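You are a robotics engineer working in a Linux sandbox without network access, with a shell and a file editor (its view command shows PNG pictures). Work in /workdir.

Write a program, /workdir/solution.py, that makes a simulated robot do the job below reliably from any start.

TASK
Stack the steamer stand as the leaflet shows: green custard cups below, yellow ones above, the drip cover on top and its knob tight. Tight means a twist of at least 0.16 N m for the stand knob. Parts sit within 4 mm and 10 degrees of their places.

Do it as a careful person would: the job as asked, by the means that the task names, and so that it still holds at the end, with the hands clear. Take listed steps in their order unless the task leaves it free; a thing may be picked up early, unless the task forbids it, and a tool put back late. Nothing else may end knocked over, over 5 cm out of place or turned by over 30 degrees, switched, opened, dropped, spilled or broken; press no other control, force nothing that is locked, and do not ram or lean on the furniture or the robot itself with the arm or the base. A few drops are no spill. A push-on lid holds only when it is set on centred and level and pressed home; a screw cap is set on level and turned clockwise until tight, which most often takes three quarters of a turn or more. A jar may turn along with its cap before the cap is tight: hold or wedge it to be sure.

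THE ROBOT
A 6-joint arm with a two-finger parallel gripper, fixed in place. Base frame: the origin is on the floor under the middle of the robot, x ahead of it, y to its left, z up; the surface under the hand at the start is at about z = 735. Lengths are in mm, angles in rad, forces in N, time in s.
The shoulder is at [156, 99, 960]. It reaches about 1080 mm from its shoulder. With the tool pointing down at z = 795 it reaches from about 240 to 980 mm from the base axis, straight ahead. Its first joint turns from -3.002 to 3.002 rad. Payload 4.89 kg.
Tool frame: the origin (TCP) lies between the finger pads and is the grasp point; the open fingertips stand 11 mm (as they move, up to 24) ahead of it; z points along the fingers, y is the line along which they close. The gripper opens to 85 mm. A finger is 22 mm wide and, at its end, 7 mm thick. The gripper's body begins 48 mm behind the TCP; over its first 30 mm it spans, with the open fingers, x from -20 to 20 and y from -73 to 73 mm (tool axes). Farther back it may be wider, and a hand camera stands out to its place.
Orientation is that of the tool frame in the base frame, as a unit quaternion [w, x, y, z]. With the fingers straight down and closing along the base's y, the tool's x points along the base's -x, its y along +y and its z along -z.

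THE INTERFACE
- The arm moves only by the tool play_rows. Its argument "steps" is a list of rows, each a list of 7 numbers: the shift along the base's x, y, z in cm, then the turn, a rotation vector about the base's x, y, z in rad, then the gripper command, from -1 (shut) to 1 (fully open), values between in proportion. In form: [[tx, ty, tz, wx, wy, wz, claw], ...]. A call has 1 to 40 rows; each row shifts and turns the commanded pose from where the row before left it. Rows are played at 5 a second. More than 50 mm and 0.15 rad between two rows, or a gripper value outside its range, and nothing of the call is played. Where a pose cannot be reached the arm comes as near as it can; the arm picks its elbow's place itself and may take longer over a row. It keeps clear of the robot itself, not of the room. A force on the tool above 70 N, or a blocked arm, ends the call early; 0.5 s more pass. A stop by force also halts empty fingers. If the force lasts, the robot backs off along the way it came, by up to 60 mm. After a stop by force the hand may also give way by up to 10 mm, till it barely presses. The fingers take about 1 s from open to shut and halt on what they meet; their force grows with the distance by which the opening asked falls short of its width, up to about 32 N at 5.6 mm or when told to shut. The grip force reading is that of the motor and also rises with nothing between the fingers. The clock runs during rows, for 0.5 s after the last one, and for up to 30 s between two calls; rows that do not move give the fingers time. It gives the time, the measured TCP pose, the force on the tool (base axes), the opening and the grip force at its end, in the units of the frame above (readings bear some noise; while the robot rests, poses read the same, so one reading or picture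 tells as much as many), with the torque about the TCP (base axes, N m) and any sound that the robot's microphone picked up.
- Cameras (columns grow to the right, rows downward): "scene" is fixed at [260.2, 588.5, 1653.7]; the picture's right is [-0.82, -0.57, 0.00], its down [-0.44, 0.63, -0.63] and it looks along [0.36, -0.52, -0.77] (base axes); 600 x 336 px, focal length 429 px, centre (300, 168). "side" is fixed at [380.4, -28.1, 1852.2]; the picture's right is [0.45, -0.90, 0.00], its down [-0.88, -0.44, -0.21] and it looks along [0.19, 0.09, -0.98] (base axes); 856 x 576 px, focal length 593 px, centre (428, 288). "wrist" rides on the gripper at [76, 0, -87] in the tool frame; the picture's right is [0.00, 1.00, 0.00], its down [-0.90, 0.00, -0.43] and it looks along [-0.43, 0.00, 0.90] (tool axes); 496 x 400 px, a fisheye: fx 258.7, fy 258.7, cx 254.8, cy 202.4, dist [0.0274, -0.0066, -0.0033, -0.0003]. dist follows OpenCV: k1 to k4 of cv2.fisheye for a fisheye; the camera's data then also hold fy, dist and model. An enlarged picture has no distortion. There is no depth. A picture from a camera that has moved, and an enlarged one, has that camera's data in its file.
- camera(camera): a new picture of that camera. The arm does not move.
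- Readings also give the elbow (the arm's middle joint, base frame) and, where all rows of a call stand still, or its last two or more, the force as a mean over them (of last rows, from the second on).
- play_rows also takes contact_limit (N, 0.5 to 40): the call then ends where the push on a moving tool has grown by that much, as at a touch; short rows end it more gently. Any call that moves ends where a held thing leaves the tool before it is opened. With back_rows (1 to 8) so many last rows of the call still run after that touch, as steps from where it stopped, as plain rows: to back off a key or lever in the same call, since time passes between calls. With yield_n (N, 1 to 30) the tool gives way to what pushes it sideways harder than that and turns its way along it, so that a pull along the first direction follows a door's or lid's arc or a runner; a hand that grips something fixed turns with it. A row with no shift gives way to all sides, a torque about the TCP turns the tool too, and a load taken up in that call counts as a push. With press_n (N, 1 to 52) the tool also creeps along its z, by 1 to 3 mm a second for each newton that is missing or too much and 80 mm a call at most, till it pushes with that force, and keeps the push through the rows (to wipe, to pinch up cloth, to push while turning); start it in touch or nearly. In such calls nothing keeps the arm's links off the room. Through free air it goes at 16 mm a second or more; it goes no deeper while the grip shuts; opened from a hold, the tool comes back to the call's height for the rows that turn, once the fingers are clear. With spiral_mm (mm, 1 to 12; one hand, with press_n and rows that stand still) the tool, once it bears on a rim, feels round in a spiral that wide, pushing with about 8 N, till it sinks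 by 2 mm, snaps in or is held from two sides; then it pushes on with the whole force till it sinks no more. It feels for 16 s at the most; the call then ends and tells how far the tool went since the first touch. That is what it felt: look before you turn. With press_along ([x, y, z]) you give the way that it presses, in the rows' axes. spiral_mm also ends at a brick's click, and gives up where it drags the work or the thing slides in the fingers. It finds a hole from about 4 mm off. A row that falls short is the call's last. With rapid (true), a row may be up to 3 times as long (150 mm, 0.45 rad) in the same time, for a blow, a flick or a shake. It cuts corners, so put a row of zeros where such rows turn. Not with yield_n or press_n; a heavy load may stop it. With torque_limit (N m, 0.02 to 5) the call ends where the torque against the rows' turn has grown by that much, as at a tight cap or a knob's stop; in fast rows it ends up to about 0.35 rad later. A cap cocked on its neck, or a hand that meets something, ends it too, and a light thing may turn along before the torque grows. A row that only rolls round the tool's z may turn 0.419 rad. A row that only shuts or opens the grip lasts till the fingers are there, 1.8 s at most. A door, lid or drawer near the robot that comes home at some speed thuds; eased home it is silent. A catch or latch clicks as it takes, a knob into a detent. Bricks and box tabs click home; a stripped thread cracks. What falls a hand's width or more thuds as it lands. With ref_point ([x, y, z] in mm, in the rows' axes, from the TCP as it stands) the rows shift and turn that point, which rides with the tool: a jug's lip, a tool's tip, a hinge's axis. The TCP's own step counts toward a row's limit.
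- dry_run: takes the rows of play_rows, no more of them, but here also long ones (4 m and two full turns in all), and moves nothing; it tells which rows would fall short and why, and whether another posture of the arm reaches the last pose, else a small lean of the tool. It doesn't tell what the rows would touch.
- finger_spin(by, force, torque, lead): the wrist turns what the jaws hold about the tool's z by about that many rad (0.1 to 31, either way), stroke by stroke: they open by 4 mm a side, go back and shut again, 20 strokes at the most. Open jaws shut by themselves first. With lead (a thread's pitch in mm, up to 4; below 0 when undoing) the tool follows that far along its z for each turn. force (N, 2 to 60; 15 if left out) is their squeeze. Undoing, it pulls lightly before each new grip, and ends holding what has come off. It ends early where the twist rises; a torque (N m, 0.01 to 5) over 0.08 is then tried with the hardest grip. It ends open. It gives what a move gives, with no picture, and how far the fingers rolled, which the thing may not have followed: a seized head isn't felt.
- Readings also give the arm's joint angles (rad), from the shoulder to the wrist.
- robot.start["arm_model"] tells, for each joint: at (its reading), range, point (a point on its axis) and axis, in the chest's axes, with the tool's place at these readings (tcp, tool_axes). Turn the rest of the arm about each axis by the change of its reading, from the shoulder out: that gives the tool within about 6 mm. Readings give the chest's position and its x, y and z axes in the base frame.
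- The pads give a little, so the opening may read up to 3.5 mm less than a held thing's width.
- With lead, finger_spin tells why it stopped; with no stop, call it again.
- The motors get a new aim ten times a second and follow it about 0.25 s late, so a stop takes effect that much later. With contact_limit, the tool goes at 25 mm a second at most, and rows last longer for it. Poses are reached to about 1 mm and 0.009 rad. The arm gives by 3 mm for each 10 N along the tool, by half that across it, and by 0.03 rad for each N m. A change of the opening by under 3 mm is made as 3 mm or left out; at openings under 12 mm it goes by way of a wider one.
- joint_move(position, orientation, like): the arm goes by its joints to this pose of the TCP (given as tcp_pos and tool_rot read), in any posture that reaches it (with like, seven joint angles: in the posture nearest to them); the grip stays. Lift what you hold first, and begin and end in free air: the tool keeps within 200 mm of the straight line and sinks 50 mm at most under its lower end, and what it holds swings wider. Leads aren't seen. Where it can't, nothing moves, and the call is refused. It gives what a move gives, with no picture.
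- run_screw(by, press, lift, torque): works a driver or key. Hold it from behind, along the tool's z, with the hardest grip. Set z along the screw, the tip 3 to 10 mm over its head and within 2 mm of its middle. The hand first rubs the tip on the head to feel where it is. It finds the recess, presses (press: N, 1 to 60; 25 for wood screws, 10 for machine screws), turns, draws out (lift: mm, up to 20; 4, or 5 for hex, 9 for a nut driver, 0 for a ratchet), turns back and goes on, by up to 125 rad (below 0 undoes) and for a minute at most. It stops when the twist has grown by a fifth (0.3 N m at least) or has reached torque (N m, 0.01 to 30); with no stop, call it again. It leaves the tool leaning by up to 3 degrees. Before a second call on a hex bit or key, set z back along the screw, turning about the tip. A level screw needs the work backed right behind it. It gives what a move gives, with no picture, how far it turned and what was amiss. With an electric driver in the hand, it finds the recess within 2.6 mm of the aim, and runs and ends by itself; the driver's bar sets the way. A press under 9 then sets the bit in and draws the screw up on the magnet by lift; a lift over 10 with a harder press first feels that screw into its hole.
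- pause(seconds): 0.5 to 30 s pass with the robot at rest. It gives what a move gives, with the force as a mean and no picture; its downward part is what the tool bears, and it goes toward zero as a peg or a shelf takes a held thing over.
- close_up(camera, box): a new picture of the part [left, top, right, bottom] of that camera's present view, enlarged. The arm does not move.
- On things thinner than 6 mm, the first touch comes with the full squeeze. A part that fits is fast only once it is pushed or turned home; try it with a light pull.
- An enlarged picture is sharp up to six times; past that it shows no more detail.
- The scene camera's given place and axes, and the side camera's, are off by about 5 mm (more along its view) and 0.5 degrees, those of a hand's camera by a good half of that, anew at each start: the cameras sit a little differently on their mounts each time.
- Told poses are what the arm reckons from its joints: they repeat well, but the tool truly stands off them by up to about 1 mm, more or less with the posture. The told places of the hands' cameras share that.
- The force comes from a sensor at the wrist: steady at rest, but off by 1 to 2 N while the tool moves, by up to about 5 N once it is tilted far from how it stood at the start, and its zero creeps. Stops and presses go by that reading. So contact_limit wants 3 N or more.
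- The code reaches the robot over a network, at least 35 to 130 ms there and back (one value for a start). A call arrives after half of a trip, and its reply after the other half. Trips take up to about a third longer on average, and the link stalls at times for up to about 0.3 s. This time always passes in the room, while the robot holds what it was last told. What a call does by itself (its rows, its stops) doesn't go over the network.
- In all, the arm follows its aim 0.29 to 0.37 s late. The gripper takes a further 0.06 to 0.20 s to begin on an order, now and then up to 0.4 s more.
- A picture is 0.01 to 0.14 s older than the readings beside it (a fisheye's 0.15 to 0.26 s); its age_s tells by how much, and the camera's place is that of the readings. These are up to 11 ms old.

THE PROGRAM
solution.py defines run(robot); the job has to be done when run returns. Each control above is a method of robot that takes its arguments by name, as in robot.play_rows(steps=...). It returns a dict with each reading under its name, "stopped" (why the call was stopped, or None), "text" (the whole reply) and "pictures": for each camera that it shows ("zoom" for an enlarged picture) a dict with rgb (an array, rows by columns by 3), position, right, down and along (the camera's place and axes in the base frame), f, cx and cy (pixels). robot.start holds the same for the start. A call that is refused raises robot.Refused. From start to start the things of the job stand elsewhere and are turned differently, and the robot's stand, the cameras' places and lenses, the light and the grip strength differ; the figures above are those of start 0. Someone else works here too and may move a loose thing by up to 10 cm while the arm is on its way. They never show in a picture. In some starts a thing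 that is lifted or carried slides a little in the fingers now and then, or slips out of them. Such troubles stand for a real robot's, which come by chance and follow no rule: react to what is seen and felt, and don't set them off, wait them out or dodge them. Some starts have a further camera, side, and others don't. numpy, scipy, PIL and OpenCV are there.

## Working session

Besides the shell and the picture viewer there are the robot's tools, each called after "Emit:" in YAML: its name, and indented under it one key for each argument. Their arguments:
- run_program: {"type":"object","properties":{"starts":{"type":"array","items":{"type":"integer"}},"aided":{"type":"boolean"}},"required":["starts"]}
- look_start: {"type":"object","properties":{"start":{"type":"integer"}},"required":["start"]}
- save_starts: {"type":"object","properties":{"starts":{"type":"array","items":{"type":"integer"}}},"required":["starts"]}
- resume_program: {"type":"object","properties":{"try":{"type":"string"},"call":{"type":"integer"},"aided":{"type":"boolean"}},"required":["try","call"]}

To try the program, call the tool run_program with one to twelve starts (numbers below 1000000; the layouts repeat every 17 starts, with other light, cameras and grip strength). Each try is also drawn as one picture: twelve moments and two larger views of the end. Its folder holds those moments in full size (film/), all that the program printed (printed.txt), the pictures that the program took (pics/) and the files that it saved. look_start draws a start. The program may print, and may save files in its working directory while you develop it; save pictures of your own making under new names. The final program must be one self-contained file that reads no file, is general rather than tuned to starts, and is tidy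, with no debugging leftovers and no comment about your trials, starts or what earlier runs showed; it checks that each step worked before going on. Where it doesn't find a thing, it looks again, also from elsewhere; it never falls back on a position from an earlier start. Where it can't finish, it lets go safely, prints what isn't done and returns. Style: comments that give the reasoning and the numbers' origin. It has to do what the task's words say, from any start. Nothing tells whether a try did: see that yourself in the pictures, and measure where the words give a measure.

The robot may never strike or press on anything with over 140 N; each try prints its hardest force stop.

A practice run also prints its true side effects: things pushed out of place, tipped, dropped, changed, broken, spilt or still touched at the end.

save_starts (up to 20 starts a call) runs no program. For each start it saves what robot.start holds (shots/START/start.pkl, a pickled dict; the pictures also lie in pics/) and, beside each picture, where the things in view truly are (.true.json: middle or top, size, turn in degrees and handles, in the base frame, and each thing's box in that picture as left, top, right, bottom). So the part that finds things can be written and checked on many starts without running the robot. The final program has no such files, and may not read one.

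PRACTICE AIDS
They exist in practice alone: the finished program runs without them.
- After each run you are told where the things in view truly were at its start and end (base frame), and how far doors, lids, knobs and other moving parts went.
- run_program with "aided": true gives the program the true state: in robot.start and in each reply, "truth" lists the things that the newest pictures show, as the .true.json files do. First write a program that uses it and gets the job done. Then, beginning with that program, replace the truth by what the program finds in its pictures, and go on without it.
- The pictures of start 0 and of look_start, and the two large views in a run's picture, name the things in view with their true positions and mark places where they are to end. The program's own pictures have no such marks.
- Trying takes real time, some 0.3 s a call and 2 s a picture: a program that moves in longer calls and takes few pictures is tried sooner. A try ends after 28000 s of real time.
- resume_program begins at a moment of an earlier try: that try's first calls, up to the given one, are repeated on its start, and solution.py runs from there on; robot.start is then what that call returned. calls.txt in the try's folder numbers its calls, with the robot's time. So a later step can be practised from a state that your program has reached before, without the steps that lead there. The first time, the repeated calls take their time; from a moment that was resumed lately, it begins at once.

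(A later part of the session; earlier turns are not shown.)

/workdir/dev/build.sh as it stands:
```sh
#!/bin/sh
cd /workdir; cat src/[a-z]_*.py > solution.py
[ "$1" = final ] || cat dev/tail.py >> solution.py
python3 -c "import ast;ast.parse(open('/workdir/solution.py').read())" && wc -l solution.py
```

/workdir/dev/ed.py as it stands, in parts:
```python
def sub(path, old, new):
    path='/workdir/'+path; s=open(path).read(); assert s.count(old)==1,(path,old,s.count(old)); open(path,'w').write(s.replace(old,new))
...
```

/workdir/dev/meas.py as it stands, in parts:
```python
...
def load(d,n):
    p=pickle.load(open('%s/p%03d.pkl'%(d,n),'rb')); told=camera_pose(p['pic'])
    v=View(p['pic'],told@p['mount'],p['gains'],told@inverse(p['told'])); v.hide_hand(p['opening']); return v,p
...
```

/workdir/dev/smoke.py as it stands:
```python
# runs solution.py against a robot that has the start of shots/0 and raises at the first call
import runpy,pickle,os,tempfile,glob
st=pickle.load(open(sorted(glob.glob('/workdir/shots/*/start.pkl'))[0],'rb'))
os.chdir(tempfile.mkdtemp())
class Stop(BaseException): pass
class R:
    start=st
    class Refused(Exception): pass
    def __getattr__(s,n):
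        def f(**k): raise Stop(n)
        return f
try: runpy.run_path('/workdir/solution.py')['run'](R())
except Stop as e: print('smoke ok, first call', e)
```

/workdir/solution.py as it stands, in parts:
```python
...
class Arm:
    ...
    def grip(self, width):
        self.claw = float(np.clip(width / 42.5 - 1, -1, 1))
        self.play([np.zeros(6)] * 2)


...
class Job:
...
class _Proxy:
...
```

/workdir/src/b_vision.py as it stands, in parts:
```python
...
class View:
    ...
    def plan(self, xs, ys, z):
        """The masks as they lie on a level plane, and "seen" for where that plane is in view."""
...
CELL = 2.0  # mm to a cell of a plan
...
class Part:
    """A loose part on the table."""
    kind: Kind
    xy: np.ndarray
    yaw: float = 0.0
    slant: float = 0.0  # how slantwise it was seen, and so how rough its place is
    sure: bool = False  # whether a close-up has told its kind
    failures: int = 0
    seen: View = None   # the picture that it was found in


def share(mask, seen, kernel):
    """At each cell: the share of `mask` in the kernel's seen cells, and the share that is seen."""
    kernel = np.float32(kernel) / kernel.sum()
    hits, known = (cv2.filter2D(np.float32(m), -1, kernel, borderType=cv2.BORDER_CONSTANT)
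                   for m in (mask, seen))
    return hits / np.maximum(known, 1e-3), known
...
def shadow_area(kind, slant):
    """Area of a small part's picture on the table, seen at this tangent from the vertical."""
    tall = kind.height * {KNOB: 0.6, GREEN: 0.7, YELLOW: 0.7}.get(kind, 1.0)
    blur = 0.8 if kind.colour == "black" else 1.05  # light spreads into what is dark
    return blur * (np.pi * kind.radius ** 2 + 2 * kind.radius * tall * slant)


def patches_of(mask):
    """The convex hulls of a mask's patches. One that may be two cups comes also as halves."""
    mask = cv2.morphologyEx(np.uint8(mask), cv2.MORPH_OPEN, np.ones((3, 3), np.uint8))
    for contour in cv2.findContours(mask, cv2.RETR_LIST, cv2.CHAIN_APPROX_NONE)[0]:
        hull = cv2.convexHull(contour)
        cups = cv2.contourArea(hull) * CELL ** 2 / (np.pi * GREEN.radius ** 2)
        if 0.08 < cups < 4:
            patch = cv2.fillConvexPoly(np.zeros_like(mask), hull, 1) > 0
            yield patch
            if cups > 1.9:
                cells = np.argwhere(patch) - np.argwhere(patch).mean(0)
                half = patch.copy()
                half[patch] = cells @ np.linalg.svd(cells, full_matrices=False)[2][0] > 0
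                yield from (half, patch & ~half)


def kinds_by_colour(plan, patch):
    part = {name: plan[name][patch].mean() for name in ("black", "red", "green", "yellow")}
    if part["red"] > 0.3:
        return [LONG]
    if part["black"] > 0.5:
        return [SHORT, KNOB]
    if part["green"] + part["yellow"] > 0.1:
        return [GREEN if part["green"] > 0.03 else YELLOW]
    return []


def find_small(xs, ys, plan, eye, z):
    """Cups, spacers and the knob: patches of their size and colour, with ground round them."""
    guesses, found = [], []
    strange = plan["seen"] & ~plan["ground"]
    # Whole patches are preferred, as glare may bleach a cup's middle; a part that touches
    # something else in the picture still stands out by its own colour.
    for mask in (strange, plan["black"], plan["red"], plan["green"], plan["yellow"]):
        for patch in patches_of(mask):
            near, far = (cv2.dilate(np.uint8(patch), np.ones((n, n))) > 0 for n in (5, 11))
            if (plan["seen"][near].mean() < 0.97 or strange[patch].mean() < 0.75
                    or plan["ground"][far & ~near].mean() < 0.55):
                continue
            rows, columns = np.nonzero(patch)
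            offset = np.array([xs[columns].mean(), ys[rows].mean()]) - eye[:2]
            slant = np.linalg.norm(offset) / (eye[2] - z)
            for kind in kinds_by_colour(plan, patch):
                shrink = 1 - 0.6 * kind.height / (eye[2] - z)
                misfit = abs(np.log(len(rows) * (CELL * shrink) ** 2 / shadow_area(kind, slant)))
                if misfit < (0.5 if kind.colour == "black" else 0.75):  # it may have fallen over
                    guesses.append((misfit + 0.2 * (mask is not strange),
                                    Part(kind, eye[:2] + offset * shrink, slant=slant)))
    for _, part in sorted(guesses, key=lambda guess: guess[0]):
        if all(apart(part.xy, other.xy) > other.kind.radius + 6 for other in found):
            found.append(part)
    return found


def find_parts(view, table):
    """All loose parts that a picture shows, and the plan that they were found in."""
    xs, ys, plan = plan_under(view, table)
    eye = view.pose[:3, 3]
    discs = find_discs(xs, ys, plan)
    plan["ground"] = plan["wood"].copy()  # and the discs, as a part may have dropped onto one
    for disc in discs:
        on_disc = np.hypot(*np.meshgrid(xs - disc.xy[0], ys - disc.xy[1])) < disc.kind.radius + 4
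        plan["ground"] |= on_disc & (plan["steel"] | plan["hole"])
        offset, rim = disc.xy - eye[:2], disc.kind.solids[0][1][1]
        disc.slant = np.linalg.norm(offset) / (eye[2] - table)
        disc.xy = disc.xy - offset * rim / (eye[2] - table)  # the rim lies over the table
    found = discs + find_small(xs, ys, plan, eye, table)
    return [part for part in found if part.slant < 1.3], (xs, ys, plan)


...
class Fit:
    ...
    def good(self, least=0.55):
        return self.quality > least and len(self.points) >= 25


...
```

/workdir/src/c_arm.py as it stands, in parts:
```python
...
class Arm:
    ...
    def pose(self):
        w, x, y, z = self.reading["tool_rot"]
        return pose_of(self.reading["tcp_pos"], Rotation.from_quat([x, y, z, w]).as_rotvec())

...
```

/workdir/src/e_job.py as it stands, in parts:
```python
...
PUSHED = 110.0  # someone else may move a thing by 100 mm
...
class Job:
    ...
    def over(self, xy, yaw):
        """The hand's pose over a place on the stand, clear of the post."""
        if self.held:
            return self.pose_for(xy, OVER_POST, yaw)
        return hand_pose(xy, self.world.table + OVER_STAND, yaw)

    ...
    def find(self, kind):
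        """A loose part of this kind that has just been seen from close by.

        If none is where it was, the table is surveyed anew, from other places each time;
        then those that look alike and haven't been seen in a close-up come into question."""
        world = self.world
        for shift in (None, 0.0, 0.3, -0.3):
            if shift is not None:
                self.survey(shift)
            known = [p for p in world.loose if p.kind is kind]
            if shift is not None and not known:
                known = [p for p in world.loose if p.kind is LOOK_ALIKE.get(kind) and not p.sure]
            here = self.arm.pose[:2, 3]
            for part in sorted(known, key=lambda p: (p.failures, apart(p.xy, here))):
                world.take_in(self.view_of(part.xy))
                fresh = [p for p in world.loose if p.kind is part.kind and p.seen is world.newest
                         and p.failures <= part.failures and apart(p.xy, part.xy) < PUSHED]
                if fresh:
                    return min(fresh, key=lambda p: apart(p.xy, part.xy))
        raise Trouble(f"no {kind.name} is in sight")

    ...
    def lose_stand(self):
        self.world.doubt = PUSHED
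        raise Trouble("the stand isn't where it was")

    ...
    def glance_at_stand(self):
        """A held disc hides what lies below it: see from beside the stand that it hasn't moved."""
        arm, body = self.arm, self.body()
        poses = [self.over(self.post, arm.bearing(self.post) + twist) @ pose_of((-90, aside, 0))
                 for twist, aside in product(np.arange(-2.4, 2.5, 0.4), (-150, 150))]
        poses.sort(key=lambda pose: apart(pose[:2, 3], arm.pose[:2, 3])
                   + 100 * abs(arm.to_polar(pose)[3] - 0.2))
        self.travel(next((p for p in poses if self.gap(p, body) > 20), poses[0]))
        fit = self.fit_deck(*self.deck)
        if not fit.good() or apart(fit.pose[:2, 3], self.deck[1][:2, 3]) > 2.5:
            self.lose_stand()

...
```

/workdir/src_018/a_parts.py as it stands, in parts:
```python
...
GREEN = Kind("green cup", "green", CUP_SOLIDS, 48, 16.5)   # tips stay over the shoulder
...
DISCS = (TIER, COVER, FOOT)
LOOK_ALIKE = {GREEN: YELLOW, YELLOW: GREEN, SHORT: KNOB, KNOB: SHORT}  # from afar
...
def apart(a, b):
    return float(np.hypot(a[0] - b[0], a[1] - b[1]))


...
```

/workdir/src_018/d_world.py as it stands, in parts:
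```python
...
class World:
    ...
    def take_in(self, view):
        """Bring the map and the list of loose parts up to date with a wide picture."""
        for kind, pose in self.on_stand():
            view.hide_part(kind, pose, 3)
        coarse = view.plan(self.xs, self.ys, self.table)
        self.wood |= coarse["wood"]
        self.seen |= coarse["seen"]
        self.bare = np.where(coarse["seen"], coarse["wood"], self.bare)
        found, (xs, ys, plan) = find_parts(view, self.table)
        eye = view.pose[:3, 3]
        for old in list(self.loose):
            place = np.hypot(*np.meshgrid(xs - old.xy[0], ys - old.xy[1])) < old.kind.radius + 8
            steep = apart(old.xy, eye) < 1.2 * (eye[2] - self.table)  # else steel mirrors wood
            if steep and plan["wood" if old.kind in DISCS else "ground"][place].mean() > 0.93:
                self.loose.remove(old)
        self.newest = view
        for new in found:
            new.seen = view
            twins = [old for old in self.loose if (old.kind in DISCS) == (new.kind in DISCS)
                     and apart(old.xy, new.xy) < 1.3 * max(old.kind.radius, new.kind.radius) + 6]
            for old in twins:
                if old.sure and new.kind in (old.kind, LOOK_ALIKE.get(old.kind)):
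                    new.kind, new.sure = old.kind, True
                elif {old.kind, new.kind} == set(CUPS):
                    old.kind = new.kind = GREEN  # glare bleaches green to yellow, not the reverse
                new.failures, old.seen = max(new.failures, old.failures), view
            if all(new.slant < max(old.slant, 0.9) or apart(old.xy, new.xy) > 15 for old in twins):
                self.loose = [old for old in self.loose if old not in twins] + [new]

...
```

View /workdir/v/m.png

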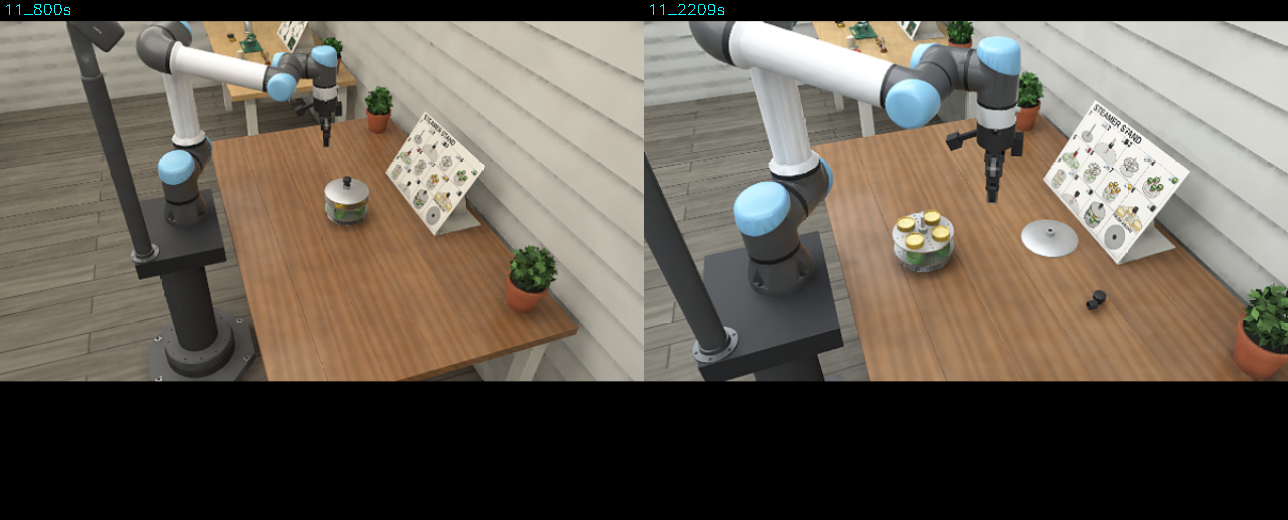

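```bash
cd /workdir && sed -n 100,150p runs/019_start102/log.txt | cut -c1-200 | grep -v play_rows; echo ...; sed -n 975,1030p runs/019_start102/log.txt | cut -c1-160 | grep -v -E 'play_rows'; cat dev/wide.py
```

```text
> still_there short spacer 
  #44 close_up {'camera': 'wrist', 'box': [208, 193, 312, 297]}
    fit still_there short spacer q=0.93 n=112 [573.4, 11.4, 734.4] yaw -0.0 tilt 0.0 d_tool [-0.2, 0.1, 0.5] [-0.0, 0.0, -0.0] 
> check_hold
  #47 close_up {'camera': 'wrist', 'box': [209, 193, 313, 297]}
    fit check_hold short spacer q=0.97 n=71 [573.4, 11.0, 789.5] yaw 0.0 tilt 0.1 d_tool [-0.1, -0.2, -0.0] [0.0, -0.0, 0.0] 
> thread 14.0
> hover_over_post 14.0 0.0
!! TROUBLE in travel a move fell short (stopped in row 20: the held thing left the tool; the commanded pose is now the measured one)
> let_go
> view_of [418.7, 5.7] 205.5
    = travel [390.0, 0.02, 940.3, 0.2, 0.0]
  #51 camera {'camera': 'wrist'}
    = take_in 14: ct(744,164) *ct(547,184) dc(762,-48) *gc(408,-258) gc(746,430) *gc(373,130) *gc(322,-203) k(766,-296) ls(655,-46) ss(650,-143) yc(569,334) yc(609,-313) yc(662,-217) yc(676,325)
> view_of [418.7, 5.7] 340.0
    = travel [390.0, 0.02, 1074.8, 0.2, 0.0]
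  #53 camera {'camera': 'wrist'}
    = take_in 14: ct(744,164) *ct(548,185) dc(762,-48) gc(746,430) *gc(322,-203) *gc(415,-263) *gc(373,129) k(766,-296) *ls(654,-45) ss(650,-143) *yc(569,334) *yc(609,-313) yc(662,-217) *yc(676,325)
== STEP 0 call 53 real 222
> step short spacer 14.0
> fetch short spacer
> find short spacer
> view_of [649.7, -142.7]
    = travel [576.58, -0.24, 940.3, 0.2, 0.0]
  #55 camera {'camera': 'wrist'}
    = take_in 14: *ct(744,164) ct(548,185) dc(762,-48) gc(746,430) gc(322,-203) gc(415,-263) gc(373,129) k(766,-296) *ls(654,-46) *ss(648,-145) yc(569,334) yc(662,-217) yc(676,325) *yc(615,-320)
> pick_up short spacer
> plan_grasp short spacer 
    = plan_grasp ([605.71, -0.24, 763.0, 0.2, 0.0], 'later', 0.0)
    = travel [605.71, -0.24, 818.0, 0.2, 0.0]
> measure short spacer 
  #58 close_up {'camera': 'wrist', 'box': [213, 152, 305, 244]}
    fit fit_standing short spacer q=0.97 n=117 [648.7, -145.3, 735.2] yaw -0.0 tilt 0.0 d_tool [-0.6, -0.2, -0.4] [-0.0, 0.0, 0.0] 
    fit fit_standing knob q=0.31 n=37 [647.1, -139.9, 733.8] yaw -0.0 tilt 0.0 d_tool [2.4, 4.6, 1.0] [-0.0, 0.0, 0.0] 
> still_there short spacer 
  #61 close_up {'camera': 'wrist', 'box': [210, 192, 314, 296]}
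    fit still_there short spacer q=0.93 n=112 [648.6, -145.3, 734.8] yaw -0.0 tilt 0.0 d_tool [0.0, -0.1, 0.4] [0.0, 0.0, 0.0] 
...
  #402 camera {'camera': 'wrist'}
    = take_in 2: *dc(767,-50) k(766,-296)
!! TROUBLE in find no short spacer is in sight
> view_of [738.2, -284.3] 205.5
    = travel [705.28, -0.4, 940.3, 0.2, 0.0]
  #404 camera {'camera': 'wrist'}
    = take_in 2: *dc(768,-50) k(766,-296)
> view_of [738.2, -284.3] 340.0
    = travel [705.28, -0.4, 1074.8, 0.2, 0.0]
  #406 camera {'camera': 'wrist'}
    = take_in 2: *dc(767,-50) k(766,-296)
== STEP 12 call 406 real 996
> step short spacer 100.0
> fetch short spacer
> find short spacer
> survey 0.0
    = travel [500.0, -0.28, 1074.8, 0.2, 0.0]
  #408 camera {'camera': 'wrist'}
    = take_in 2: *dc(769,-51) k(766,-296)
    = travel [500.0, 0.32, 1074.8, 0.2, 0.0]
  #410 camera {'camera': 'wrist'}
    = take_in 2: *dc(770,-49) k(766,-296)
    = travel [500.0, 0.92, 1074.8, 0.2, 0.0]
  #412 camera {'camera': 'wrist'}
    = take_in 2: dc(770,-49) k(766,-296)
    = travel [700.0, 1.04, 1074.8, 0.2, 0.3]
  #414 camera {'camera': 'wrist'}
    = take_in 2: dc(770,-49) k(766,-296)
    = travel [700.0, 0.56, 1074.8, 0.2, 0.3]
  #416 camera {'camera': 'wrist'}
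    = take_in 2: dc(770,-49) k(766,-296)
    = travel [700.0, 0.08, 1074.8, 0.2, 0.3]
  #418 camera {'camera': 'wrist'}
    = take_in 2: *dc(771,-51) k(766,-296)
    = travel [700.0, -0.4, 1074.8, 0.2, 0.3]
  #420 camera {'camera': 'wrist'}
    = take_in 2: *dc(768,-53) k(766,-296)
> view_of [493.6, 85.8]
    = travel [441.88, 0.2, 940.3, -2.21, 0.0]
  #422 camera {'camera': 'wrist'}
    = take_in 2: dc(768,-53) k(766,-296)
> view_of [335.9, 78.7]
    = travel [390.0, 0.28, 940.3, -0.52, 0.0]
  #424 camera {'camera': 'wrist'}
    = take_in 2: dc(768,-53) k(766,-296)
import sys,pickle
exec(open('src/a_parts.py').read()+open('src/b_vision.py').read())
ims=[]
for a in sys.argv[1:]:
    d,n=a.split(':'); P=pickle.load(open('runs/%s/p%03d.pkl'%(d,int(n)),'rb')); told=camera_pose(P['pic'])
    v=View(P['pic'],told@P['mount'],P['gains'],told@inverse(P['told'])); v.hide_hand(P['opening'])
    found,(xs,ys,plan)=find_parts(v,735.)
    print(a,[(p.kind.name,np.round(p.xy).tolist(),round(p.slant,2)) for p in found])
    m=np.zeros(v.rgb.shape,np.uint8)
    for k,c in dict(wood=(60,100,150),steel=(200,200,200),black=(200,0,200),red=(0,0,255),green=(0,255,0),yellow=(0,255,255)).items(): m[v.colours()[k]]=c
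    m[v.hidden>0]//=2
    ims.append(np.hstack([v.rgb[...,::-1].astype(np.uint8),m]))
cv2.imwrite('v/m.png',np.vstack(ims))
```

```bash
cd /workdir && python3 dev/wide.py 019_start102:404 019_start102:406 019_start102:420
```

```text
019_start102:404 [('drip cover', [768.0, -52.0], np.float64(0.82))]
019_start102:406 [('drip cover', [767.0, -52.0], np.float64(0.55))]
019_start102:420 [('drip cover', [767.0, -52.0], np.float64(0.6))]
```

View /workdir/v/m.png

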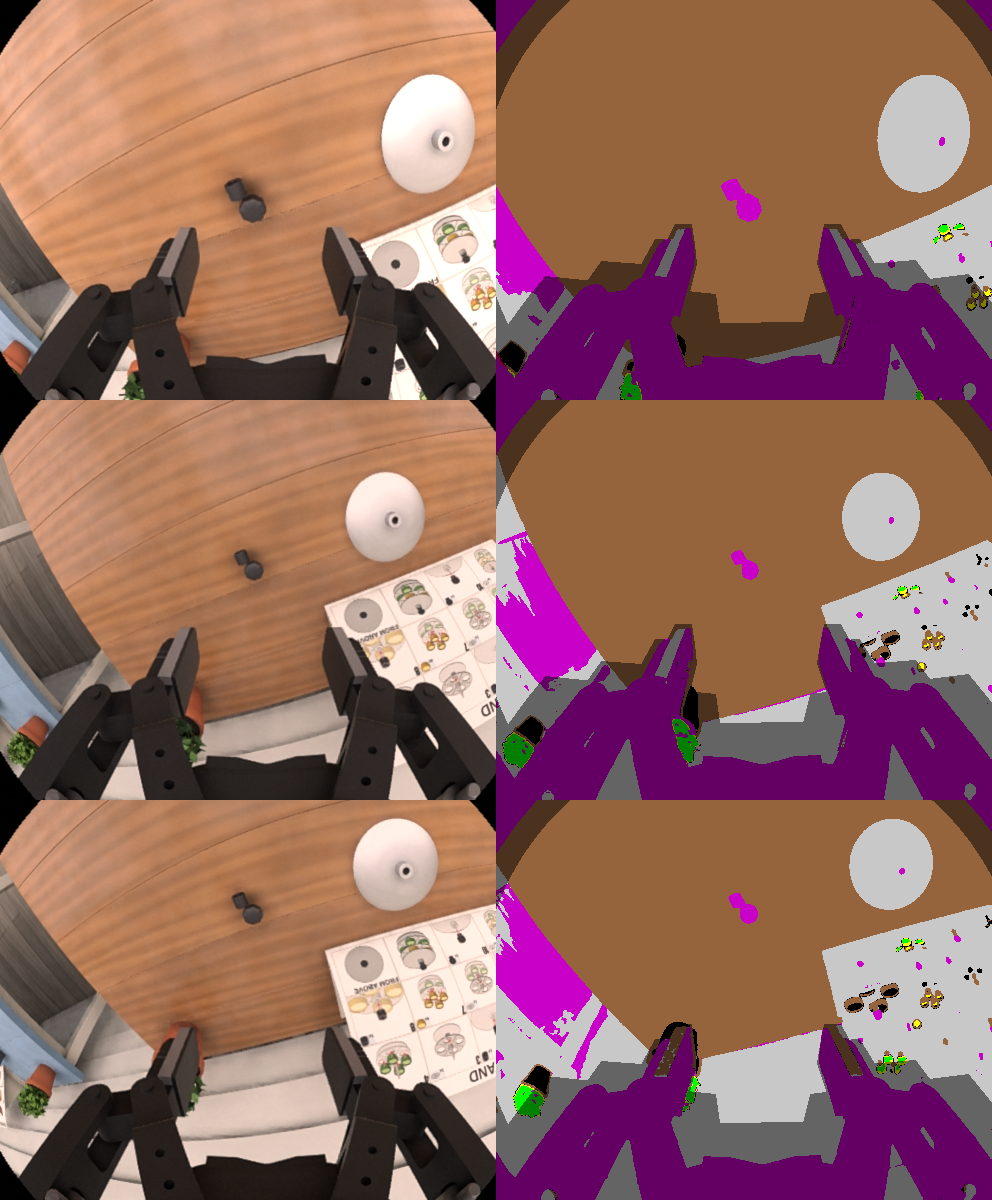

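```bash
cd /workdir && rm -rf src_019 && cp -r src src_019 && cp src/b_vision.py /tmp/b_old.py && cat dev/ed.py && cat > /tmp/e.py <<'EOF'
exec(open('dev/ed.py').read())
s=open(B).read()
i=s.index('def patches_of(mask):'); j=s.index('def kinds_by_colour')
s=s[:i]+'''def patches_of(mask):
    """The convex hulls of those patches of a mask that may be one or two small parts."""
    mask = cv2.morphologyEx(np.uint8(mask), cv2.MORPH_OPEN, np.ones((3, 3), np.uint8))
    for contour in cv2.findContours(mask, cv2.RETR_LIST, cv2.CHAIN_APPROX_NONE)[0]:
        hull = cv2.convexHull(contour)
        if 0.08 < cv2.contourArea(hull) * CELL ** 2 / (np.pi * GREEN.radius ** 2) < 4:
            yield cv2.fillConvexPoly(np.zeros_like(mask), hull, 1) > 0


def halves_of(patch):
    """A patch, cut across its length."""
    cells = np.argwhere(patch) - np.argwhere(patch).mean(0)
    half = patch.copy()
    half[patch] = cells @ np.linalg.svd(cells, full_matrices=False)[2][0] > 0
    return half, patch & ~half


'''+s[j:]
i=s.index('def find_small('); j=s.index('def find_parts')
s=s[:i]+'''def find_small(xs, ys, plan, eye, z):
    """Cups, spacers and the knob: patches of their size and colour, with ground round them."""
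    strange = plan["seen"] & ~plan["ground"]

    def readings(patch):
        """The parts that a patch may be, each with the logarithm of how much too large it is."""
        near, far = (cv2.dilate(np.uint8(patch), np.ones((n, n))) > 0 for n in (5, 11))
        if (plan["seen"][near].mean() < 0.97 or strange[patch].mean() < 0.75
                or plan["ground"][far & ~near].mean() < 0.55):
            return
        rows, columns = np.nonzero(patch)
        offset = np.array([xs[columns].mean(), ys[rows].mean()]) - eye[:2]
        slant = np.linalg.norm(offset) / (eye[2] - z)
        for kind in kinds_by_colour(plan, patch):
            shrink = 1 - 0.6 * kind.height / (eye[2] - z)
            yield (np.log(len(rows) * (CELL * shrink) ** 2 / shadow_area(kind, slant)),
                   Part(kind, eye[:2] + offset * shrink, slant=slant))

    # Whole patches are preferred, as glare may bleach a cup's middle; a part that touches
    # something else in the picture still stands out by its own colour.
    guesses, found = [], []
    for mask in (strange, plan["black"], plan["red"], plan["green"], plan["yellow"]):
        for patch in patches_of(mask):
            choices = list(readings(patch))
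            if choices and min(excess for excess, _ in choices) > 0.4:  # two that touch?
                choices += [choice for half in halves_of(patch) for choice in readings(half)]
            # The bounds are wide, as a part may have fallen over.
            guesses += [(abs(excess) + 0.2 * (mask is not strange), part) for excess, part in choices
                        if abs(excess) < (0.5 if part.kind.colour == "black" else 0.75)]
    for _, part in sorted(guesses, key=lambda guess: guess[0]):
        if all(apart(part.xy, other.xy) > other.kind.radius + 4 for other in found):
            found.append(part)
    return found


'''+s[j:]
s=s.replace('''    seen: View = None   # the picture that it was found in
''','''    seen: View = None   # the picture that it was found in

    def unlike(self, other):
        """Below 1, two sightings are near enough to be of the same part."""
        if (self.kind in DISCS) != (other.kind in DISCS):
            return np.inf
        return apart(self.xy, other.xy) / (1.3 * max(self.kind.radius, other.kind.radius) + 6)
''')
open(B,'w').write(s)
sub(D,'''        self.newest = view
        for new in found:
            new.seen = view
            twins = [old for old in self.loose if (old.kind in DISCS) == (new.kind in DISCS)
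                     and apart(old.xy, new.xy) < 1.3 * max(old.kind.radius, new.kind.radius) + 6]
            for old in twins:
                if old.sure and new.kind in (old.kind, LOOK_ALIKE.get(old.kind)):
''','''        self.newest = view
        heirs = {old: min(found, key=old.unlike, default=None) for old in self.loose}
        for new in found:
            new.seen = view
            twins = [old for old, heir in heirs.items() if heir is new and old.unlike(new) < 1]
            for old in twins:
                if old.sure and len(twins) == 1 and new.kind in (old.kind, LOOK_ALIKE.get(old.kind)):
''')
sub(E,'''                fresh = [p for p in world.loose if p.kind is part.kind and p.seen is world.newest
                         and p.failures <= part.failures and apart(p.xy, part.xy) < PUSHED]
                if fresh:
                    return min(fresh, key=lambda p: apart(p.xy, part.xy))
''','''                fresh = [p for p in world.loose if p.kind in (kind, part.kind)
                         and p.seen is world.newest and p.failures <= part.failures
                         and apart(p.xy, part.xy) < PUSHED]
                if fresh:
                    nearest = min(fresh, key=lambda p: apart(p.xy, part.xy))
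                    nearest.kind = kind  # unless its close-up, before the grasp, tells otherwise
                    return nearest
''')
sub(E,'''        if not fit.good() or apart(fit.pose[:2, 3], self.deck[1][:2, 3]) > 2.5:
            self.lose_stand()''','''        # Seen from so far aside, a turn of the camera by a degree makes 3 mm.
        if not fit.good() or apart(fit.pose[:2, 3], self.deck[1][:2, 3]) > 6:
            self.lose_stand()''')
EOF
python3 /tmp/e.py && python3 dev/wide.py 019_start102:404 019_start102:406 019_start102:420 019_start102:402; cat dev/widecmp.py; awk 'length>100' src/*.py
```

```text
def sub(path, old, new):
    path='/workdir/'+path; s=open(path).read(); assert s.count(old)==1,(path,old,s.count(old)); open(path,'w').write(s.replace(old,new))
def between(path, start, end, new):
    path='/workdir/'+path; s=open(path).read(); assert s.count(start)==1,(path,start,s.count(start)); i=s.index(start); j=s.index(end,i); open(path,'w').write(s[:i]+new+s[j:])
A,B,C,D,E,T='src/a_parts.py','src/b_vision.py','src/c_arm.py','src/d_world.py','src/e_job.py','dev/tail.py'
019_start102:404 [('drip cover', [768.0, -52.0], np.float64(0.82)), ('knob', [771.0, -304.0], np.float64(0.51)), ('knob', [745.0, -310.0], np.float64(0.44))]
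019_start102:406 [('drip cover', [767.0, -52.0], np.float64(0.55)), ('knob', [770.0, -303.0], np.float64(0.34)), ('knob', [746.0, -310.0], np.float64(0.3))]
019_start102:420 [('drip cover', [767.0, -52.0], np.float64(0.6)), ('knob', [770.0, -304.0], np.float64(0.43)), ('knob', [746.0, -310.0], np.float64(0.38))]
019_start102:402 [('drip cover', [767.0, -52.0], np.float64(0.8)), ('knob', [771.0, -303.0], np.float64(0.4)), ('knob', [746.0, -309.0], np.float64(0.33))]
# compare find_parts with an older version on saved wide pictures
import sys; exec(open('/workdir/dev/meas.py').read().split('def one(')[0])
OLD={}; exec(open('/workdir/src/a_parts.py').read()+open('/tmp/b_old.py').read(),OLD)
def cases(runs):
    for run in runs:
      for d in sorted(glob.glob('/workdir/runs/%s_start*'%run)):
        for l in open(d+'/log.txt'):
            m=re.match(r'  #(\d+) camera',l)
            if m: yield d,int(m.group(1))
def one(c):
    v,p=load(*c); a=OLD['find_parts'](v,735.)[0]; b=find_parts(v,735.)[0]
    only=lambda A,B:[(''.join(w[0] for w in f.kind.name.split()),*np.round(f.xy).astype(int).tolist(),round(float(f.slant),1)) for f in A if not any(g.kind.name==f.kind.name and apart(f.xy,g.xy)<5 for g in B)]
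    return c,only(a,b),only(b,a)
if __name__=='__main__':
    C=list(cases(sys.argv[2:]))[::int(sys.argv[1])]; R=[r for r in Pool(2).map(one,C,8) if r[1] or r[2]]; print(len(C),'pictures',len(R),'differ')
    for c,a,b in R[:60]: print(c[0][-11:],c[1],'old',a,'new',b)
            guesses += [(abs(excess) + 0.2 * (mask is not strange), part) for excess, part in choices
                if old.sure and len(twins) == 1 and new.kind in (old.kind, LOOK_ALIKE.get(old.kind)):
```

```bash
cd /workdir && cat > /tmp/e.py <<'EOF'
exec(open('dev/ed.py').read())
sub(B,'''            # The bounds are wide, as a part may have fallen over.
            guesses += [(abs(excess) + 0.2 * (mask is not strange), part) for excess, part in choices
                        if abs(excess) < (0.5 if part.kind.colour == "black" else 0.75)]
''','''            for excess, part in choices:  # wide bounds, as it may have fallen over
                if abs(excess) < (0.5 if part.kind.colour == "black" else 0.75):
                    guesses.append((abs(excess) + 0.2 * (mask is not strange), part))
''')
sub(D,'''                if old.sure and len(twins) == 1 and new.kind in (old.kind, LOOK_ALIKE.get(old.kind)):
''','''                if old.sure and twins == [old] and new.kind in (old.kind, LOOK_ALIKE.get(old.kind)):
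''')
EOF
python3 /tmp/e.py; awk 'length>100' src/*.py; time python3 dev/widecmp.py 1 019 018
```

```text
1277 pictures 135 differ
19_start100 134 old [('gc', 635, -52, 1.0)] new [('gc', 633, -44, 1.0)]
19_start102 332 old [] new [('k', 771, -301, 0.9), ('k', 743, -304, 0.8)]
19_start102 334 old [] new [('k', 743, -296, 1.3)]
19_start102 342 old [] new [('k', 773, -302, 1.0), ('k', 748, -303, 0.9)]
19_start102 344 old [] new [('k', 770, -304, 0.4), ('k', 744, -310, 0.4)]
19_start102 354 old [] new [('k', 771, -303, 0.4), ('k', 746, -309, 0.3)]
19_start102 356 old [] new [('k', 771, -303, 1.0), ('k', 744, -302, 1.0)]
19_start102 368 old [] new [('k', 772, -303, 0.7), ('k', 749, -307, 0.7)]
19_start102 378 old [] new [('k', 745, -310, 0.3), ('k', 771, -303, 0.4)]
19_start102 390 old [] new [('k', 771, -303, 0.6), ('k', 746, -308, 0.6)]
19_start102 392 old [] new [('k', 769, -302, 0.7), ('k', 741, -311, 0.6)]
19_start102 402 old [] new [('k', 771, -303, 0.4), ('k', 746, -309, 0.3)]
19_start102 404 old [] new [('k', 771, -304, 0.5), ('k', 745, -310, 0.4)]
19_start102 406 old [] new [('k', 770, -303, 0.3), ('k', 746, -310, 0.3)]
19_start102 408 old [] new [('k', 742, -304, 0.8), ('k', 770, -302, 0.9)]
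19_start102 410 old [] new [('k', 744, -295, 1.3)]
19_start102 418 old [] new [('k', 773, -303, 1.0), ('k', 749, -303, 0.9)]
19_start102 420 old [] new [('k', 770, -304, 0.4), ('k', 746, -310, 0.4)]
19_start102 430 old [] new [('k', 771, -303, 0.4), ('k', 746, -310, 0.3)]
19_start102 432 old [] new [('k', 771, -303, 1.0), ('k', 744, -302, 1.0)]
19_start102 444 old [] new [('k', 771, -303, 0.7), ('k', 748, -306, 0.6)]
19_start102 454 old [] new [('k', 771, -303, 0.4), ('k', 745, -310, 0.3)]
19_start102 466 old [] new [('k', 770, -304, 0.6), ('k', 746, -308, 0.6)]
19_start102 468 old [] new [('k', 769, -302, 0.7), ('k', 740, -312, 0.6)]
19_start102 478 old [] new [('k', 771, -303, 0.4), ('k', 746, -310, 0.3)]
19_start102 480 old [] new [('k', 771, -303, 0.5), ('k', 745, -309, 0.4)]
19_start102 482 old [] new [('k', 770, -303, 0.3), ('k', 745, -310, 0.3)]
19_start102 484 old [] new [('k', 771, -302, 0.9), ('k', 744, -305, 0.8)]
19_start102 486 old [] new [('k', 744, -295, 1.3)]
19_start102 494 old [] new [('k', 773, -304, 1.0), ('k', 749, -302, 0.9)]
19_start102 496 old [] new [('k', 770, -304, 0.4), ('k', 745, -310, 0.4)]
19_start102 506 old [] new [('k', 771, -303, 0.4), ('k', 746, -310, 0.3)]
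19_start102 508 old [] new [('k', 771, -303, 1.0), ('k', 744, -301, 1.0)]
19_start102 520 old [] new [('k', 771, -302, 0.7), ('k', 748, -307, 0.6)]
19_start102 530 old [] new [('k', 771, -303, 0.4)]
19_start102 542 old [] new [('k', 771, -304, 0.6), ('k', 746, -307, 0.6)]
19_start102 544 old [] new [('k', 769, -302, 0.7), ('k', 741, -312, 0.6)]
19_start102 554 old [] new [('k', 770, -303, 0.4), ('k', 745, -310, 0.3)]
19_start102 556 old [] new [('k', 771, -303, 0.5), ('k', 744, -309, 0.4)]
19_start102 558 old [] new [('k', 770, -302, 0.3), ('k', 746, -310, 0.3)]
19_start102 560 old [] new [('k', 771, -302, 0.9), ('k', 743, -305, 0.8)]
19_start102 562 old [] new [('k', 744, -294, 1.3)]
19_start102 570 old [] new [('k', 773, -303, 1.0), ('k', 749, -303, 0.9)]
19_start102 572 old [] new [('k', 769, -304, 0.4), ('k', 744, -310, 0.4)]
19_start102 582 old [] new [('k', 771, -303, 0.4), ('k', 746, -310, 0.3)]
19_start102 584 old [] new [('k', 770, -302, 1.0), ('k', 744, -302, 1.0)]
19_start102 596 old [] new [('k', 772, -304, 0.7), ('k', 749, -307, 0.7)]
19_start102 606 old [] new [('k', 771, -304, 0.4), ('k', 746, -310, 0.3)]
19_start102 618 old [] new [('k', 771, -304, 0.6), ('k', 745, -308, 0.6)]
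19_start102 620 old [] new [('k', 769, -302, 0.7), ('k', 741, -312, 0.6)]
19_start102 630 old [] new [('k', 771, -303, 0.4), ('k', 745, -310, 0.3)]
19_start102 632 old [] new [('k', 771, -303, 0.5), ('k', 745, -309, 0.4)]
19_start102 634 old [] new [('k', 770, -303, 0.3), ('k', 745, -310, 0.3)]
19_start102 636 old [] new [('k', 771, -302, 0.9), ('k', 742, -304, 0.8)]
19_start102 638 old [] new [('k', 744, -296, 1.3)]
19_start102 646 old [] new [('k', 772, -302, 1.0), ('k', 749, -302, 0.9)]
19_start102 648 old [] new [('k', 769, -304, 0.4), ('k', 744, -310, 0.4)]
19_start102 658 old [] new [('k', 770, -303, 0.4), ('k', 745, -310, 0.3)]
19_start102 660 old [] new [('k', 771, -302, 1.0), ('k', 744, -301, 1.0)]
19_start102 672 old [] new [('k', 772, -303, 0.7), ('k', 749, -307, 0.7)]
real	7m17.846s
user	13m58.744s
sys	0m24.888s
```

```bash
cd /workdir && sed -i "s/for c,a,b in R\[:60\]/for c,a,b in [r for r in R if not r[0][0].endswith('102')][:60]/" dev/widecmp.py && sh dev/build.sh && python3 dev/smoke.py && (python3 dev/widecmp.py 1 018 017 016 > /tmp/cmp.txt 2>&1 &) ; sed -n 48,53p runs/019_start102/calls.txt | cut -c1-150
```

```text
1726 solution.py
smoke ok, first call play_rows
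48 143.1 s play_rows
49 144.5 s play_rows
50 147.3 s play_rows
51 147.3 s camera
52 150.7 s play_rows
53 150.8 s camera
```

```bash
cd /workdir && grep -l -E "state[0-9%]|start.pkl" dev/*.py; ls runs; head -30 dev/t6.py; ls shots | head -30
```

```text
dev/smoke.py
dev/t1.py
dev/tail.py
dev/thr.py
002_start0
003_start0
004_start0
005_start0
006_start1
006_start10
006_start11
006_start12
006_start13
006_start15
006_start16
006_start23
006_start24
006_start4
006_start5
006_start8
007_start0
007_start4
008_start0
008_start1
008_start2
008_start3
008_start4
008_start5
009_start0
010_start10
010_start11
010_start12
010_start13
010_start14
010_start15
010_start16
010_start4
010_start6
010_start7
010_start8
010_start9
011_start6
012_start0
012_start1
012_start2
012_start3
012_start4
012_start5
012_start6
012_start7
013_start0
013_start1
013_start2
013_start3
013_start4
013_start5
013_start6
013_start7
014_start0
015_start10
015_start11
015_start12
015_start13
015_start14
015_start15
015_start8
015_start9
016_start10
016_start12
016_start13
016_start14
016_start16
016_start2
016_start5
016_start9
017_start0
017_start1
017_start12
017_start3
017_start4
017_start6
017_start9
018_start1
018_start12
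018_start3
018_start6
018_start9
019_start100
019_start101
019_start102
019_start103
019_start104
019_start105
019_start106
019_start107
019_start108
019_start109
019_start110
019_start111
from t3 import *
from scipy.optimize import minimize
D=[]
for d in sorted(glob.glob('/workdir/runs/006_*')):
    s,gains,tr,shots,m,e=calib(d); B=[]
    for n,tag in (('short spacer','ss'),('long spacer','ls'),('yellow custard cup','yc')):
        try: v=mk(L(d+'/'+tag),gains,m)
        except FileNotFoundError: continue
        t=[t for t in tr if t['name']==n][0]
        f=fit_pose(v,NM[n],upright(np.array(t['centre'][:2]),735),(6,6,.3,0,0,0),4); B.append(f.pose[:2,3]-t['centre'][:2])
    t=[t for t in tr if t['name']=='stand knob'][0]; v=mk(L(d+'/kn'),gains,m)
    P=upright(t['centre'][:2]+np.mean(B,0),735); pts,nr=outline_edges(v,KNOB,P)
    im=cv2.GaussianBlur(v.rgb@np.float32(CONTRAST['black']),(0,0),.8); sc=v.pixels_per_mm(P[:3,3])
    ed,ok=search_edges(v,im,v.project(apply(P,pts)),nr,3*sc); D.append((v,P,ed[ok],sc))
print(t)
def res(x):
    o=[]
    for v,P,ed,sc in D:
        h=cv2.convexHull(np.float32(v.project(apply(P,solid_points(((x[0],x[1]),(x[0],x[2])),96)))))
        o+=[cv2.pointPolygonTest(h,tuple(e),True)/sc for e in ed]
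    return np.array(o)
r=least_squares(res,[15.3,14,27],diff_step=1e-3); print(r.x,r.fun.std(),np.percentile(r.fun,[2,10,50,90,98]))
0
1
10
11
12
13
14
15
16
2
3
4
5
6
7
8
9
```

Emit:
save_starts:
  starts: [102]

```text
shots/102: start.pkl, pics/000_scene.true.json, pics/000_wrist.true.json, pics/000_side.true.json
```

```bash
cd /workdir && cat > dev/resume_tail.py <<'EOF'

_S = _pk.load(open('/workdir/shots/%d/start.pkl' % _START, 'rb'))
def _pinit(s, r): s.r = r; s.start = _S; s.Refused = r.Refused
_Proxy.__init__ = _pinit
_ini2 = Job.__init__
def _ini3(s, robot):
    _ini2(s, robot); s.arm.reading = robot.r.start; s.arm.grip(85)
Job.__init__ = _ini3
EOF
sh dev/build.sh; (echo "_START = 102"; cat dev/resume_tail.py) >> solution.py; ls shots/102
```

```text
1726 solution.py
pics
start.pkl
```

Emit:
resume_program:
  try: "019_start102"
  call: 52

```text
start 102: the program ran to its end; ended at 1156 s after 499 calls; force stops 0; side effects: none; picture: runs/021_start102/film.png
truly, at the start (base frame, mm): steamer stand foot middle [419.0, 6.0, 810.0], turned 3.0 degrees; short spacer middle [574.0, 12.0, 745.0], turned 64.0 degrees; cup tier middle [550.0, 185.0, 744.0], turned -90.0 degrees; green custard cup middle [751.0, 429.0, 750.0], turned 85.0 degrees; green custard cup middle [375.0, 127.0, 750.0], turned 171.0 degrees; green custard cup middle [322.0, -200.0, 750.0], turned 66.0 degrees; green custard cup middle [414.0, -261.0, 750.0], turned 9.0 degrees; long spacer middle [656.0, -46.0, 750.0], turned -2.0 degrees; cup tier middle [752.0, 164.0, 744.0], turned -19.0 degrees; yellow custard cup middle [681.0, 325.0, 750.0], turned -10.0 degrees; yellow custard cup middle [575.0, 328.0, 750.0], turned -179.0 degrees; yellow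 custard cup middle [668.0, -218.0, 750.0], turned -106.0 degrees; yellow custard cup middle [615.0, -317.0, 750.0], turned 46.0 degrees; short spacer middle [650.0, -145.0, 745.0], turned -53.0 degrees; drip cover middle [771.0, -51.0, 750.0], turned -173.0 degrees; stand knob middle [770.0, -303.0, 749.0], turned 90.0 degrees
truly, at the end (base frame, mm): steamer stand foot middle [419.0, 6.0, 810.0], turned 3.0 degrees; short spacer middle [419.0, 6.0, 845.0], turned 141.0 degrees; cup tier middle [419.0, 5.0, 778.0], turned -88.0 degrees; green custard cup middle [385.0, -31.0, 773.0], turned 129.0 degrees; green custard cup middle [456.0, -28.0, 773.0], turned -17.0 degrees; green custard cup middle [382.0, 40.0, 773.0], turned 75.0 degrees; green custard cup middle [453.0, 42.0, 773.0], turned -81.0 degrees; long spacer middle [419.0, 6.0, 802.0], turned 8.0 degrees; cup tier middle [419.0, 6.0, 826.0], turned 2.0 degrees; yellow custard cup middle [385.0, -31.0, 821.0], turned 10.0 degrees; yellow custard cup middle [456.0, -28.0, 821.0], turned 51.0 degrees; yellow custard cup middle [382.0, 41.0, 821.0], turned 35.0 degrees; short spacer middle [420.0, 6.0, 759.0], turned -46.0 degrees; drip cover middle [419.0, 6.0, 859.0], turned -169.0 degrees; stand knob middle [419.0, 6.0, 889.0], turned -141.0 degrees
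Beginning the step anew, as the green cup isn't as it was seen.
Beginning the step anew, as a move fell short (stopped in row 7: the held thing left the tool; the commanded pose is now the measured one).
Beginning the step anew, as a move fell short (stopped in row 8: the held thing left the tool; the commanded pose is now the measured one).
The stand is stacked and its knob is tight.
```

```bash
cd /workdir && grep -n -E '^!!|FALLEN|heard|== STEP|^> (set_aside|survey)' runs/021_start102/log.txt | cut -c1-170; grep -m8 take_in runs/021_start102/log.txt | tail -1; cat /tmp/cmp.txt
```

```text
3:> survey
82:== STEP 0 call 37 real 198
132:== STEP 1 call 57 real 233
180:== STEP 2 call 77 real 271
233:== STEP 3 call 99 real 314
286:== STEP 4 call 121 real 355
338:== STEP 5 call 142 real 390
357:!! TROUBLE in measure the green cup isn't as it was seen
368:== STEP 5 call 151 real 409
394:!! TROUBLE in pick_up a move fell short (stopped in row 7: the held thing left the tool; the commanded pose is now the measured one)
407:== STEP 5 call 166 real 428
426:    fit FALLEN green cup q=1.00 n=74 [729.2, 356.0, 749.6] yaw 174.2 tilt 180.0 d_tool [-4.2, 0.3, -29.7] [152.1, 96.2, 0.7] 
441:> set_aside -0.9
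499:== STEP 6 call 205 real 509
548:== STEP 7 call 225 real 551
596:== STEP 8 call 245 real 604
648:== STEP 9 call 266 real 645
701:== STEP 10 call 288 real 690
753:== STEP 11 call 309 real 729
806:== STEP 12 call 331 real 773
810:> survey 0.0
874:    fit FALLEN short spacer q=0.88 n=106 [742.5, -313.7, 747.1] yaw -0.9 tilt 90.6 d_tool [12.8, -2.4, -12.2] [-23.6, 87.7, -12.4] 
889:> set_aside 0.7
926:!! TROUBLE in travel a move fell short (stopped in row 8: the held thing left the tool; the commanded pose is now the measured one)
939:== STEP 12 call 387 real 898
989:== STEP 13 call 407 real 938
1037:== STEP 14 call 427 real 987
    = take_in 16: ct(743,167) *ct(545,191) dc(765,-43) *f(413,11) *gc(408,-258) gc(746,430) *gc(369,137) *gc(316,-200) k(766,-297) k(741,-303) *ls(648,-43) ss(642,-141) yc(570,326) yc(673,332) yc(664,-211) yc(609,-312)
2412 pictures 119 differ
/018_start1 394 old [] new [('k', 609, 539, 1.3)]
/018_start1 433 old [] new [('k', 624, 471, 0.9), ('k', 660, 453, 0.9)]
/018_start1 437 old [] new [('k', 609, 535, 1.3)]
/018_start1 477 old [('gc', 676, 576, 0.5)] new []
/018_start1 491 old [('gc', 692, 610, 1.1)] new []
/018_start1 679 old [] new [('k', 610, 545, 1.1)]
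/018_start3 138 old [('gc', 564, 261, 1.1), ('gc', 565, 229, 1.1)] new [('gc', 565, 246, 1.1)]
/018_start6 12 old [('gc', 740, -422, 1.1)] new [('gc', 741, -434, 1.2)]
/018_start6 112 old [('gc', 740, -424, 1.2)] new []
/018_start9 178 old [('gc', 474, 287, 0.4)] new [('gc', 472, 305, 0.4)]
/018_start9 347 old [('gc', 563, 644, 0.6)] new [('gc', 563, 626, 0.6)]
/018_start9 394 old [('gc', 568, 531, 0.6)] new [('gc', 555, 538, 0.6)]
/018_start9 396 old [('gc', 634, 574, 0.8)] new [('gc', 615, 575, 0.7)]
/018_start9 426 old [('gc', 574, 523, 0.3), ('gc', 564, 644, 0.6)] new [('gc', 558, 530, 0.3), ('gc', 563, 626, 0.6)]
/018_start9 475 old [('gc', 634, 574, 0.8)] new [('gc', 616, 575, 0.7)]
/018_start9 501 old [] new [('ls', 571, 622, 1.2)]
/018_start9 505 old [('gc', 564, 645, 0.6)] new [('gc', 563, 626, 0.6)]
/018_start9 580 old [('gc', 574, 672, 1.3), ('ls', 571, 624, 1.2)] new [('gc', 570, 651, 1.2)]
/018_start9 584 old [('gc', 564, 644, 0.6)] new [('gc', 563, 625, 0.6)]
/018_start9 633 old [('gc', 634, 573, 0.8)] new [('gc', 616, 575, 0.7)]
/018_start9 659 old [('gc', 574, 671, 1.3)] new [('gc', 570, 651, 1.2)]
/018_start9 663 old [('gc', 505, 593, 0.5), ('gc', 564, 645, 0.6)] new [('gc', 506, 588, 0.5), ('gc', 563, 626, 0.6)]
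/018_start9 688 old [('gc', 551, 630, 1.0)] new [('ls', 545, 613, 0.9), ('gc', 561, 652, 1.0)]
/018_start9 738 old [] new [('ls', 570, 622, 1.2)]
/018_start9 742 old [('gc', 504, 592, 0.5), ('gc', 564, 645, 0.6)] new [('gc', 506, 587, 0.5), ('gc', 563, 626, 0.6)]
/018_start9 749 old [('yc', 252, 776, 1.1)] new []
/018_start9 791 old [('gc', 635, 574, 0.8)] new [('gc', 616, 575, 0.7)]
/018_start9 817 old [('gc', 574, 670, 1.3), ('ls', 570, 623, 1.2)] new [('gc', 570, 651, 1.2)]
/018_start9 821 old [('gc', 564, 645, 0.6)] new [('gc', 563, 626, 0.6)]
/017_start0 274 old [('ls', 503, 44, 0.1)] new [('ls', 505, 37, 0.1), ('ls', 498, 51, 0.2)]
/017_start0 296 old [('ls', 502, 45, 0.2)] new [('ls', 506, 38, 0.2), ('ls', 497, 51, 0.2)]
/017_start0 308 old [('ls', 502, 49, 0.5)] new [('ls', 497, 54, 0.4), ('ls', 501, 36, 0.5)]
/017_start0 343 old [('ls', 502, 44, 0.1)] new [('ls', 505, 36, 0.1), ('ls', 499, 50, 0.2)]
/017_start0 365 old [('ls', 502, 46, 0.2)] new [('ls', 498, 52, 0.2), ('ls', 506, 37, 0.2)]
/017_start0 387 old [('gc', 369, -22, 0.3)] new [('gc', 383, -25, 0.3)]
/017_start0 389 old [('ls', 502, 45, 0.2)] new [('ls', 496, 53, 0.2), ('ls', 507, 39, 0.2)]
/017_start0 433 old [('ls', 502, 46, 0.2)] new [('ls', 497, 52, 0.2), ('ls', 504, 37, 0.2)]
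/017_start0 479 old [('gc', 372, -33, 0.3)] new [('gc', 379, -34, 0.3)]
/017_start0 523 old [('gc', 369, -22, 0.3)] new [('gc', 379, -25, 0.3)]
/017_start0 547 old [('gc', 373, -33, 0.3)] new [('gc', 379, -33, 0.3)]
/017_start0 569 old [('ls', 502, 46, 0.2)] new [('ls', 499, 52, 0.2), ('ls', 504, 35, 0.2)]
/017_start0 591 old [('gc', 367, -20, 0.3)] new [('gc', 383, -25, 0.3)]
017_start12 261 old [] new [('k', 660, 522, 1.1)]
017_start12 345 old [('gc', 734, 556, 1.3), ('ls', 726, 508, 1.2)] new [('gc', 726, 536, 1.2)]
017_start12 353 old [('gc', 717, 538, 0.7)] new [('gc', 713, 518, 0.7)]
017_start12 384 old [('gc', 657, 474, 0.5)] new [('gc', 664, 460, 0.6)]
017_start12 430 old [('gc', 716, 538, 0.7)] new [('gc', 713, 519, 0.7)]
017_start12 448 old [('gc', 712, 435, 1.1)] new []
017_start12 454 old [('gc', 790, 440, 1.2)] new []
017_start12 499 old [('gc', 734, 555, 1.3)] new [('gc', 726, 536, 1.2)]
017_start12 507 old [('gc', 716, 538, 0.7)] new [('gc', 712, 519, 0.7)]
017_start12 538 old [('gc', 656, 475, 0.5)] new [('gc', 664, 460, 0.6)]
017_start12 550 old [('gc', 762, 458, 1.3)] new [('ls', 756, 470, 1.3)]
017_start12 584 old [('gc', 716, 537, 0.7)] new [('gc', 712, 518, 0.7)]
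017_start12 608 old [('gc', 791, 442, 1.2)] new [('gc', 773, 446, 1.1)]
017_start12 627 old [('gc', 678, 477, 1.1)] new []
017_start12 635 old [('gc', 709, 519, 1.0)] new [('ls', 707, 502, 0.9)]
017_start12 661 old [('gc', 716, 538, 0.7)] new [('gc', 713, 518, 0.7)]
017_start12 685 old [('gc', 791, 442, 1.2)] new [('gc', 772, 446, 1.1)]
017_start12 704 old [('gc', 678, 476, 1.1)] new []
```

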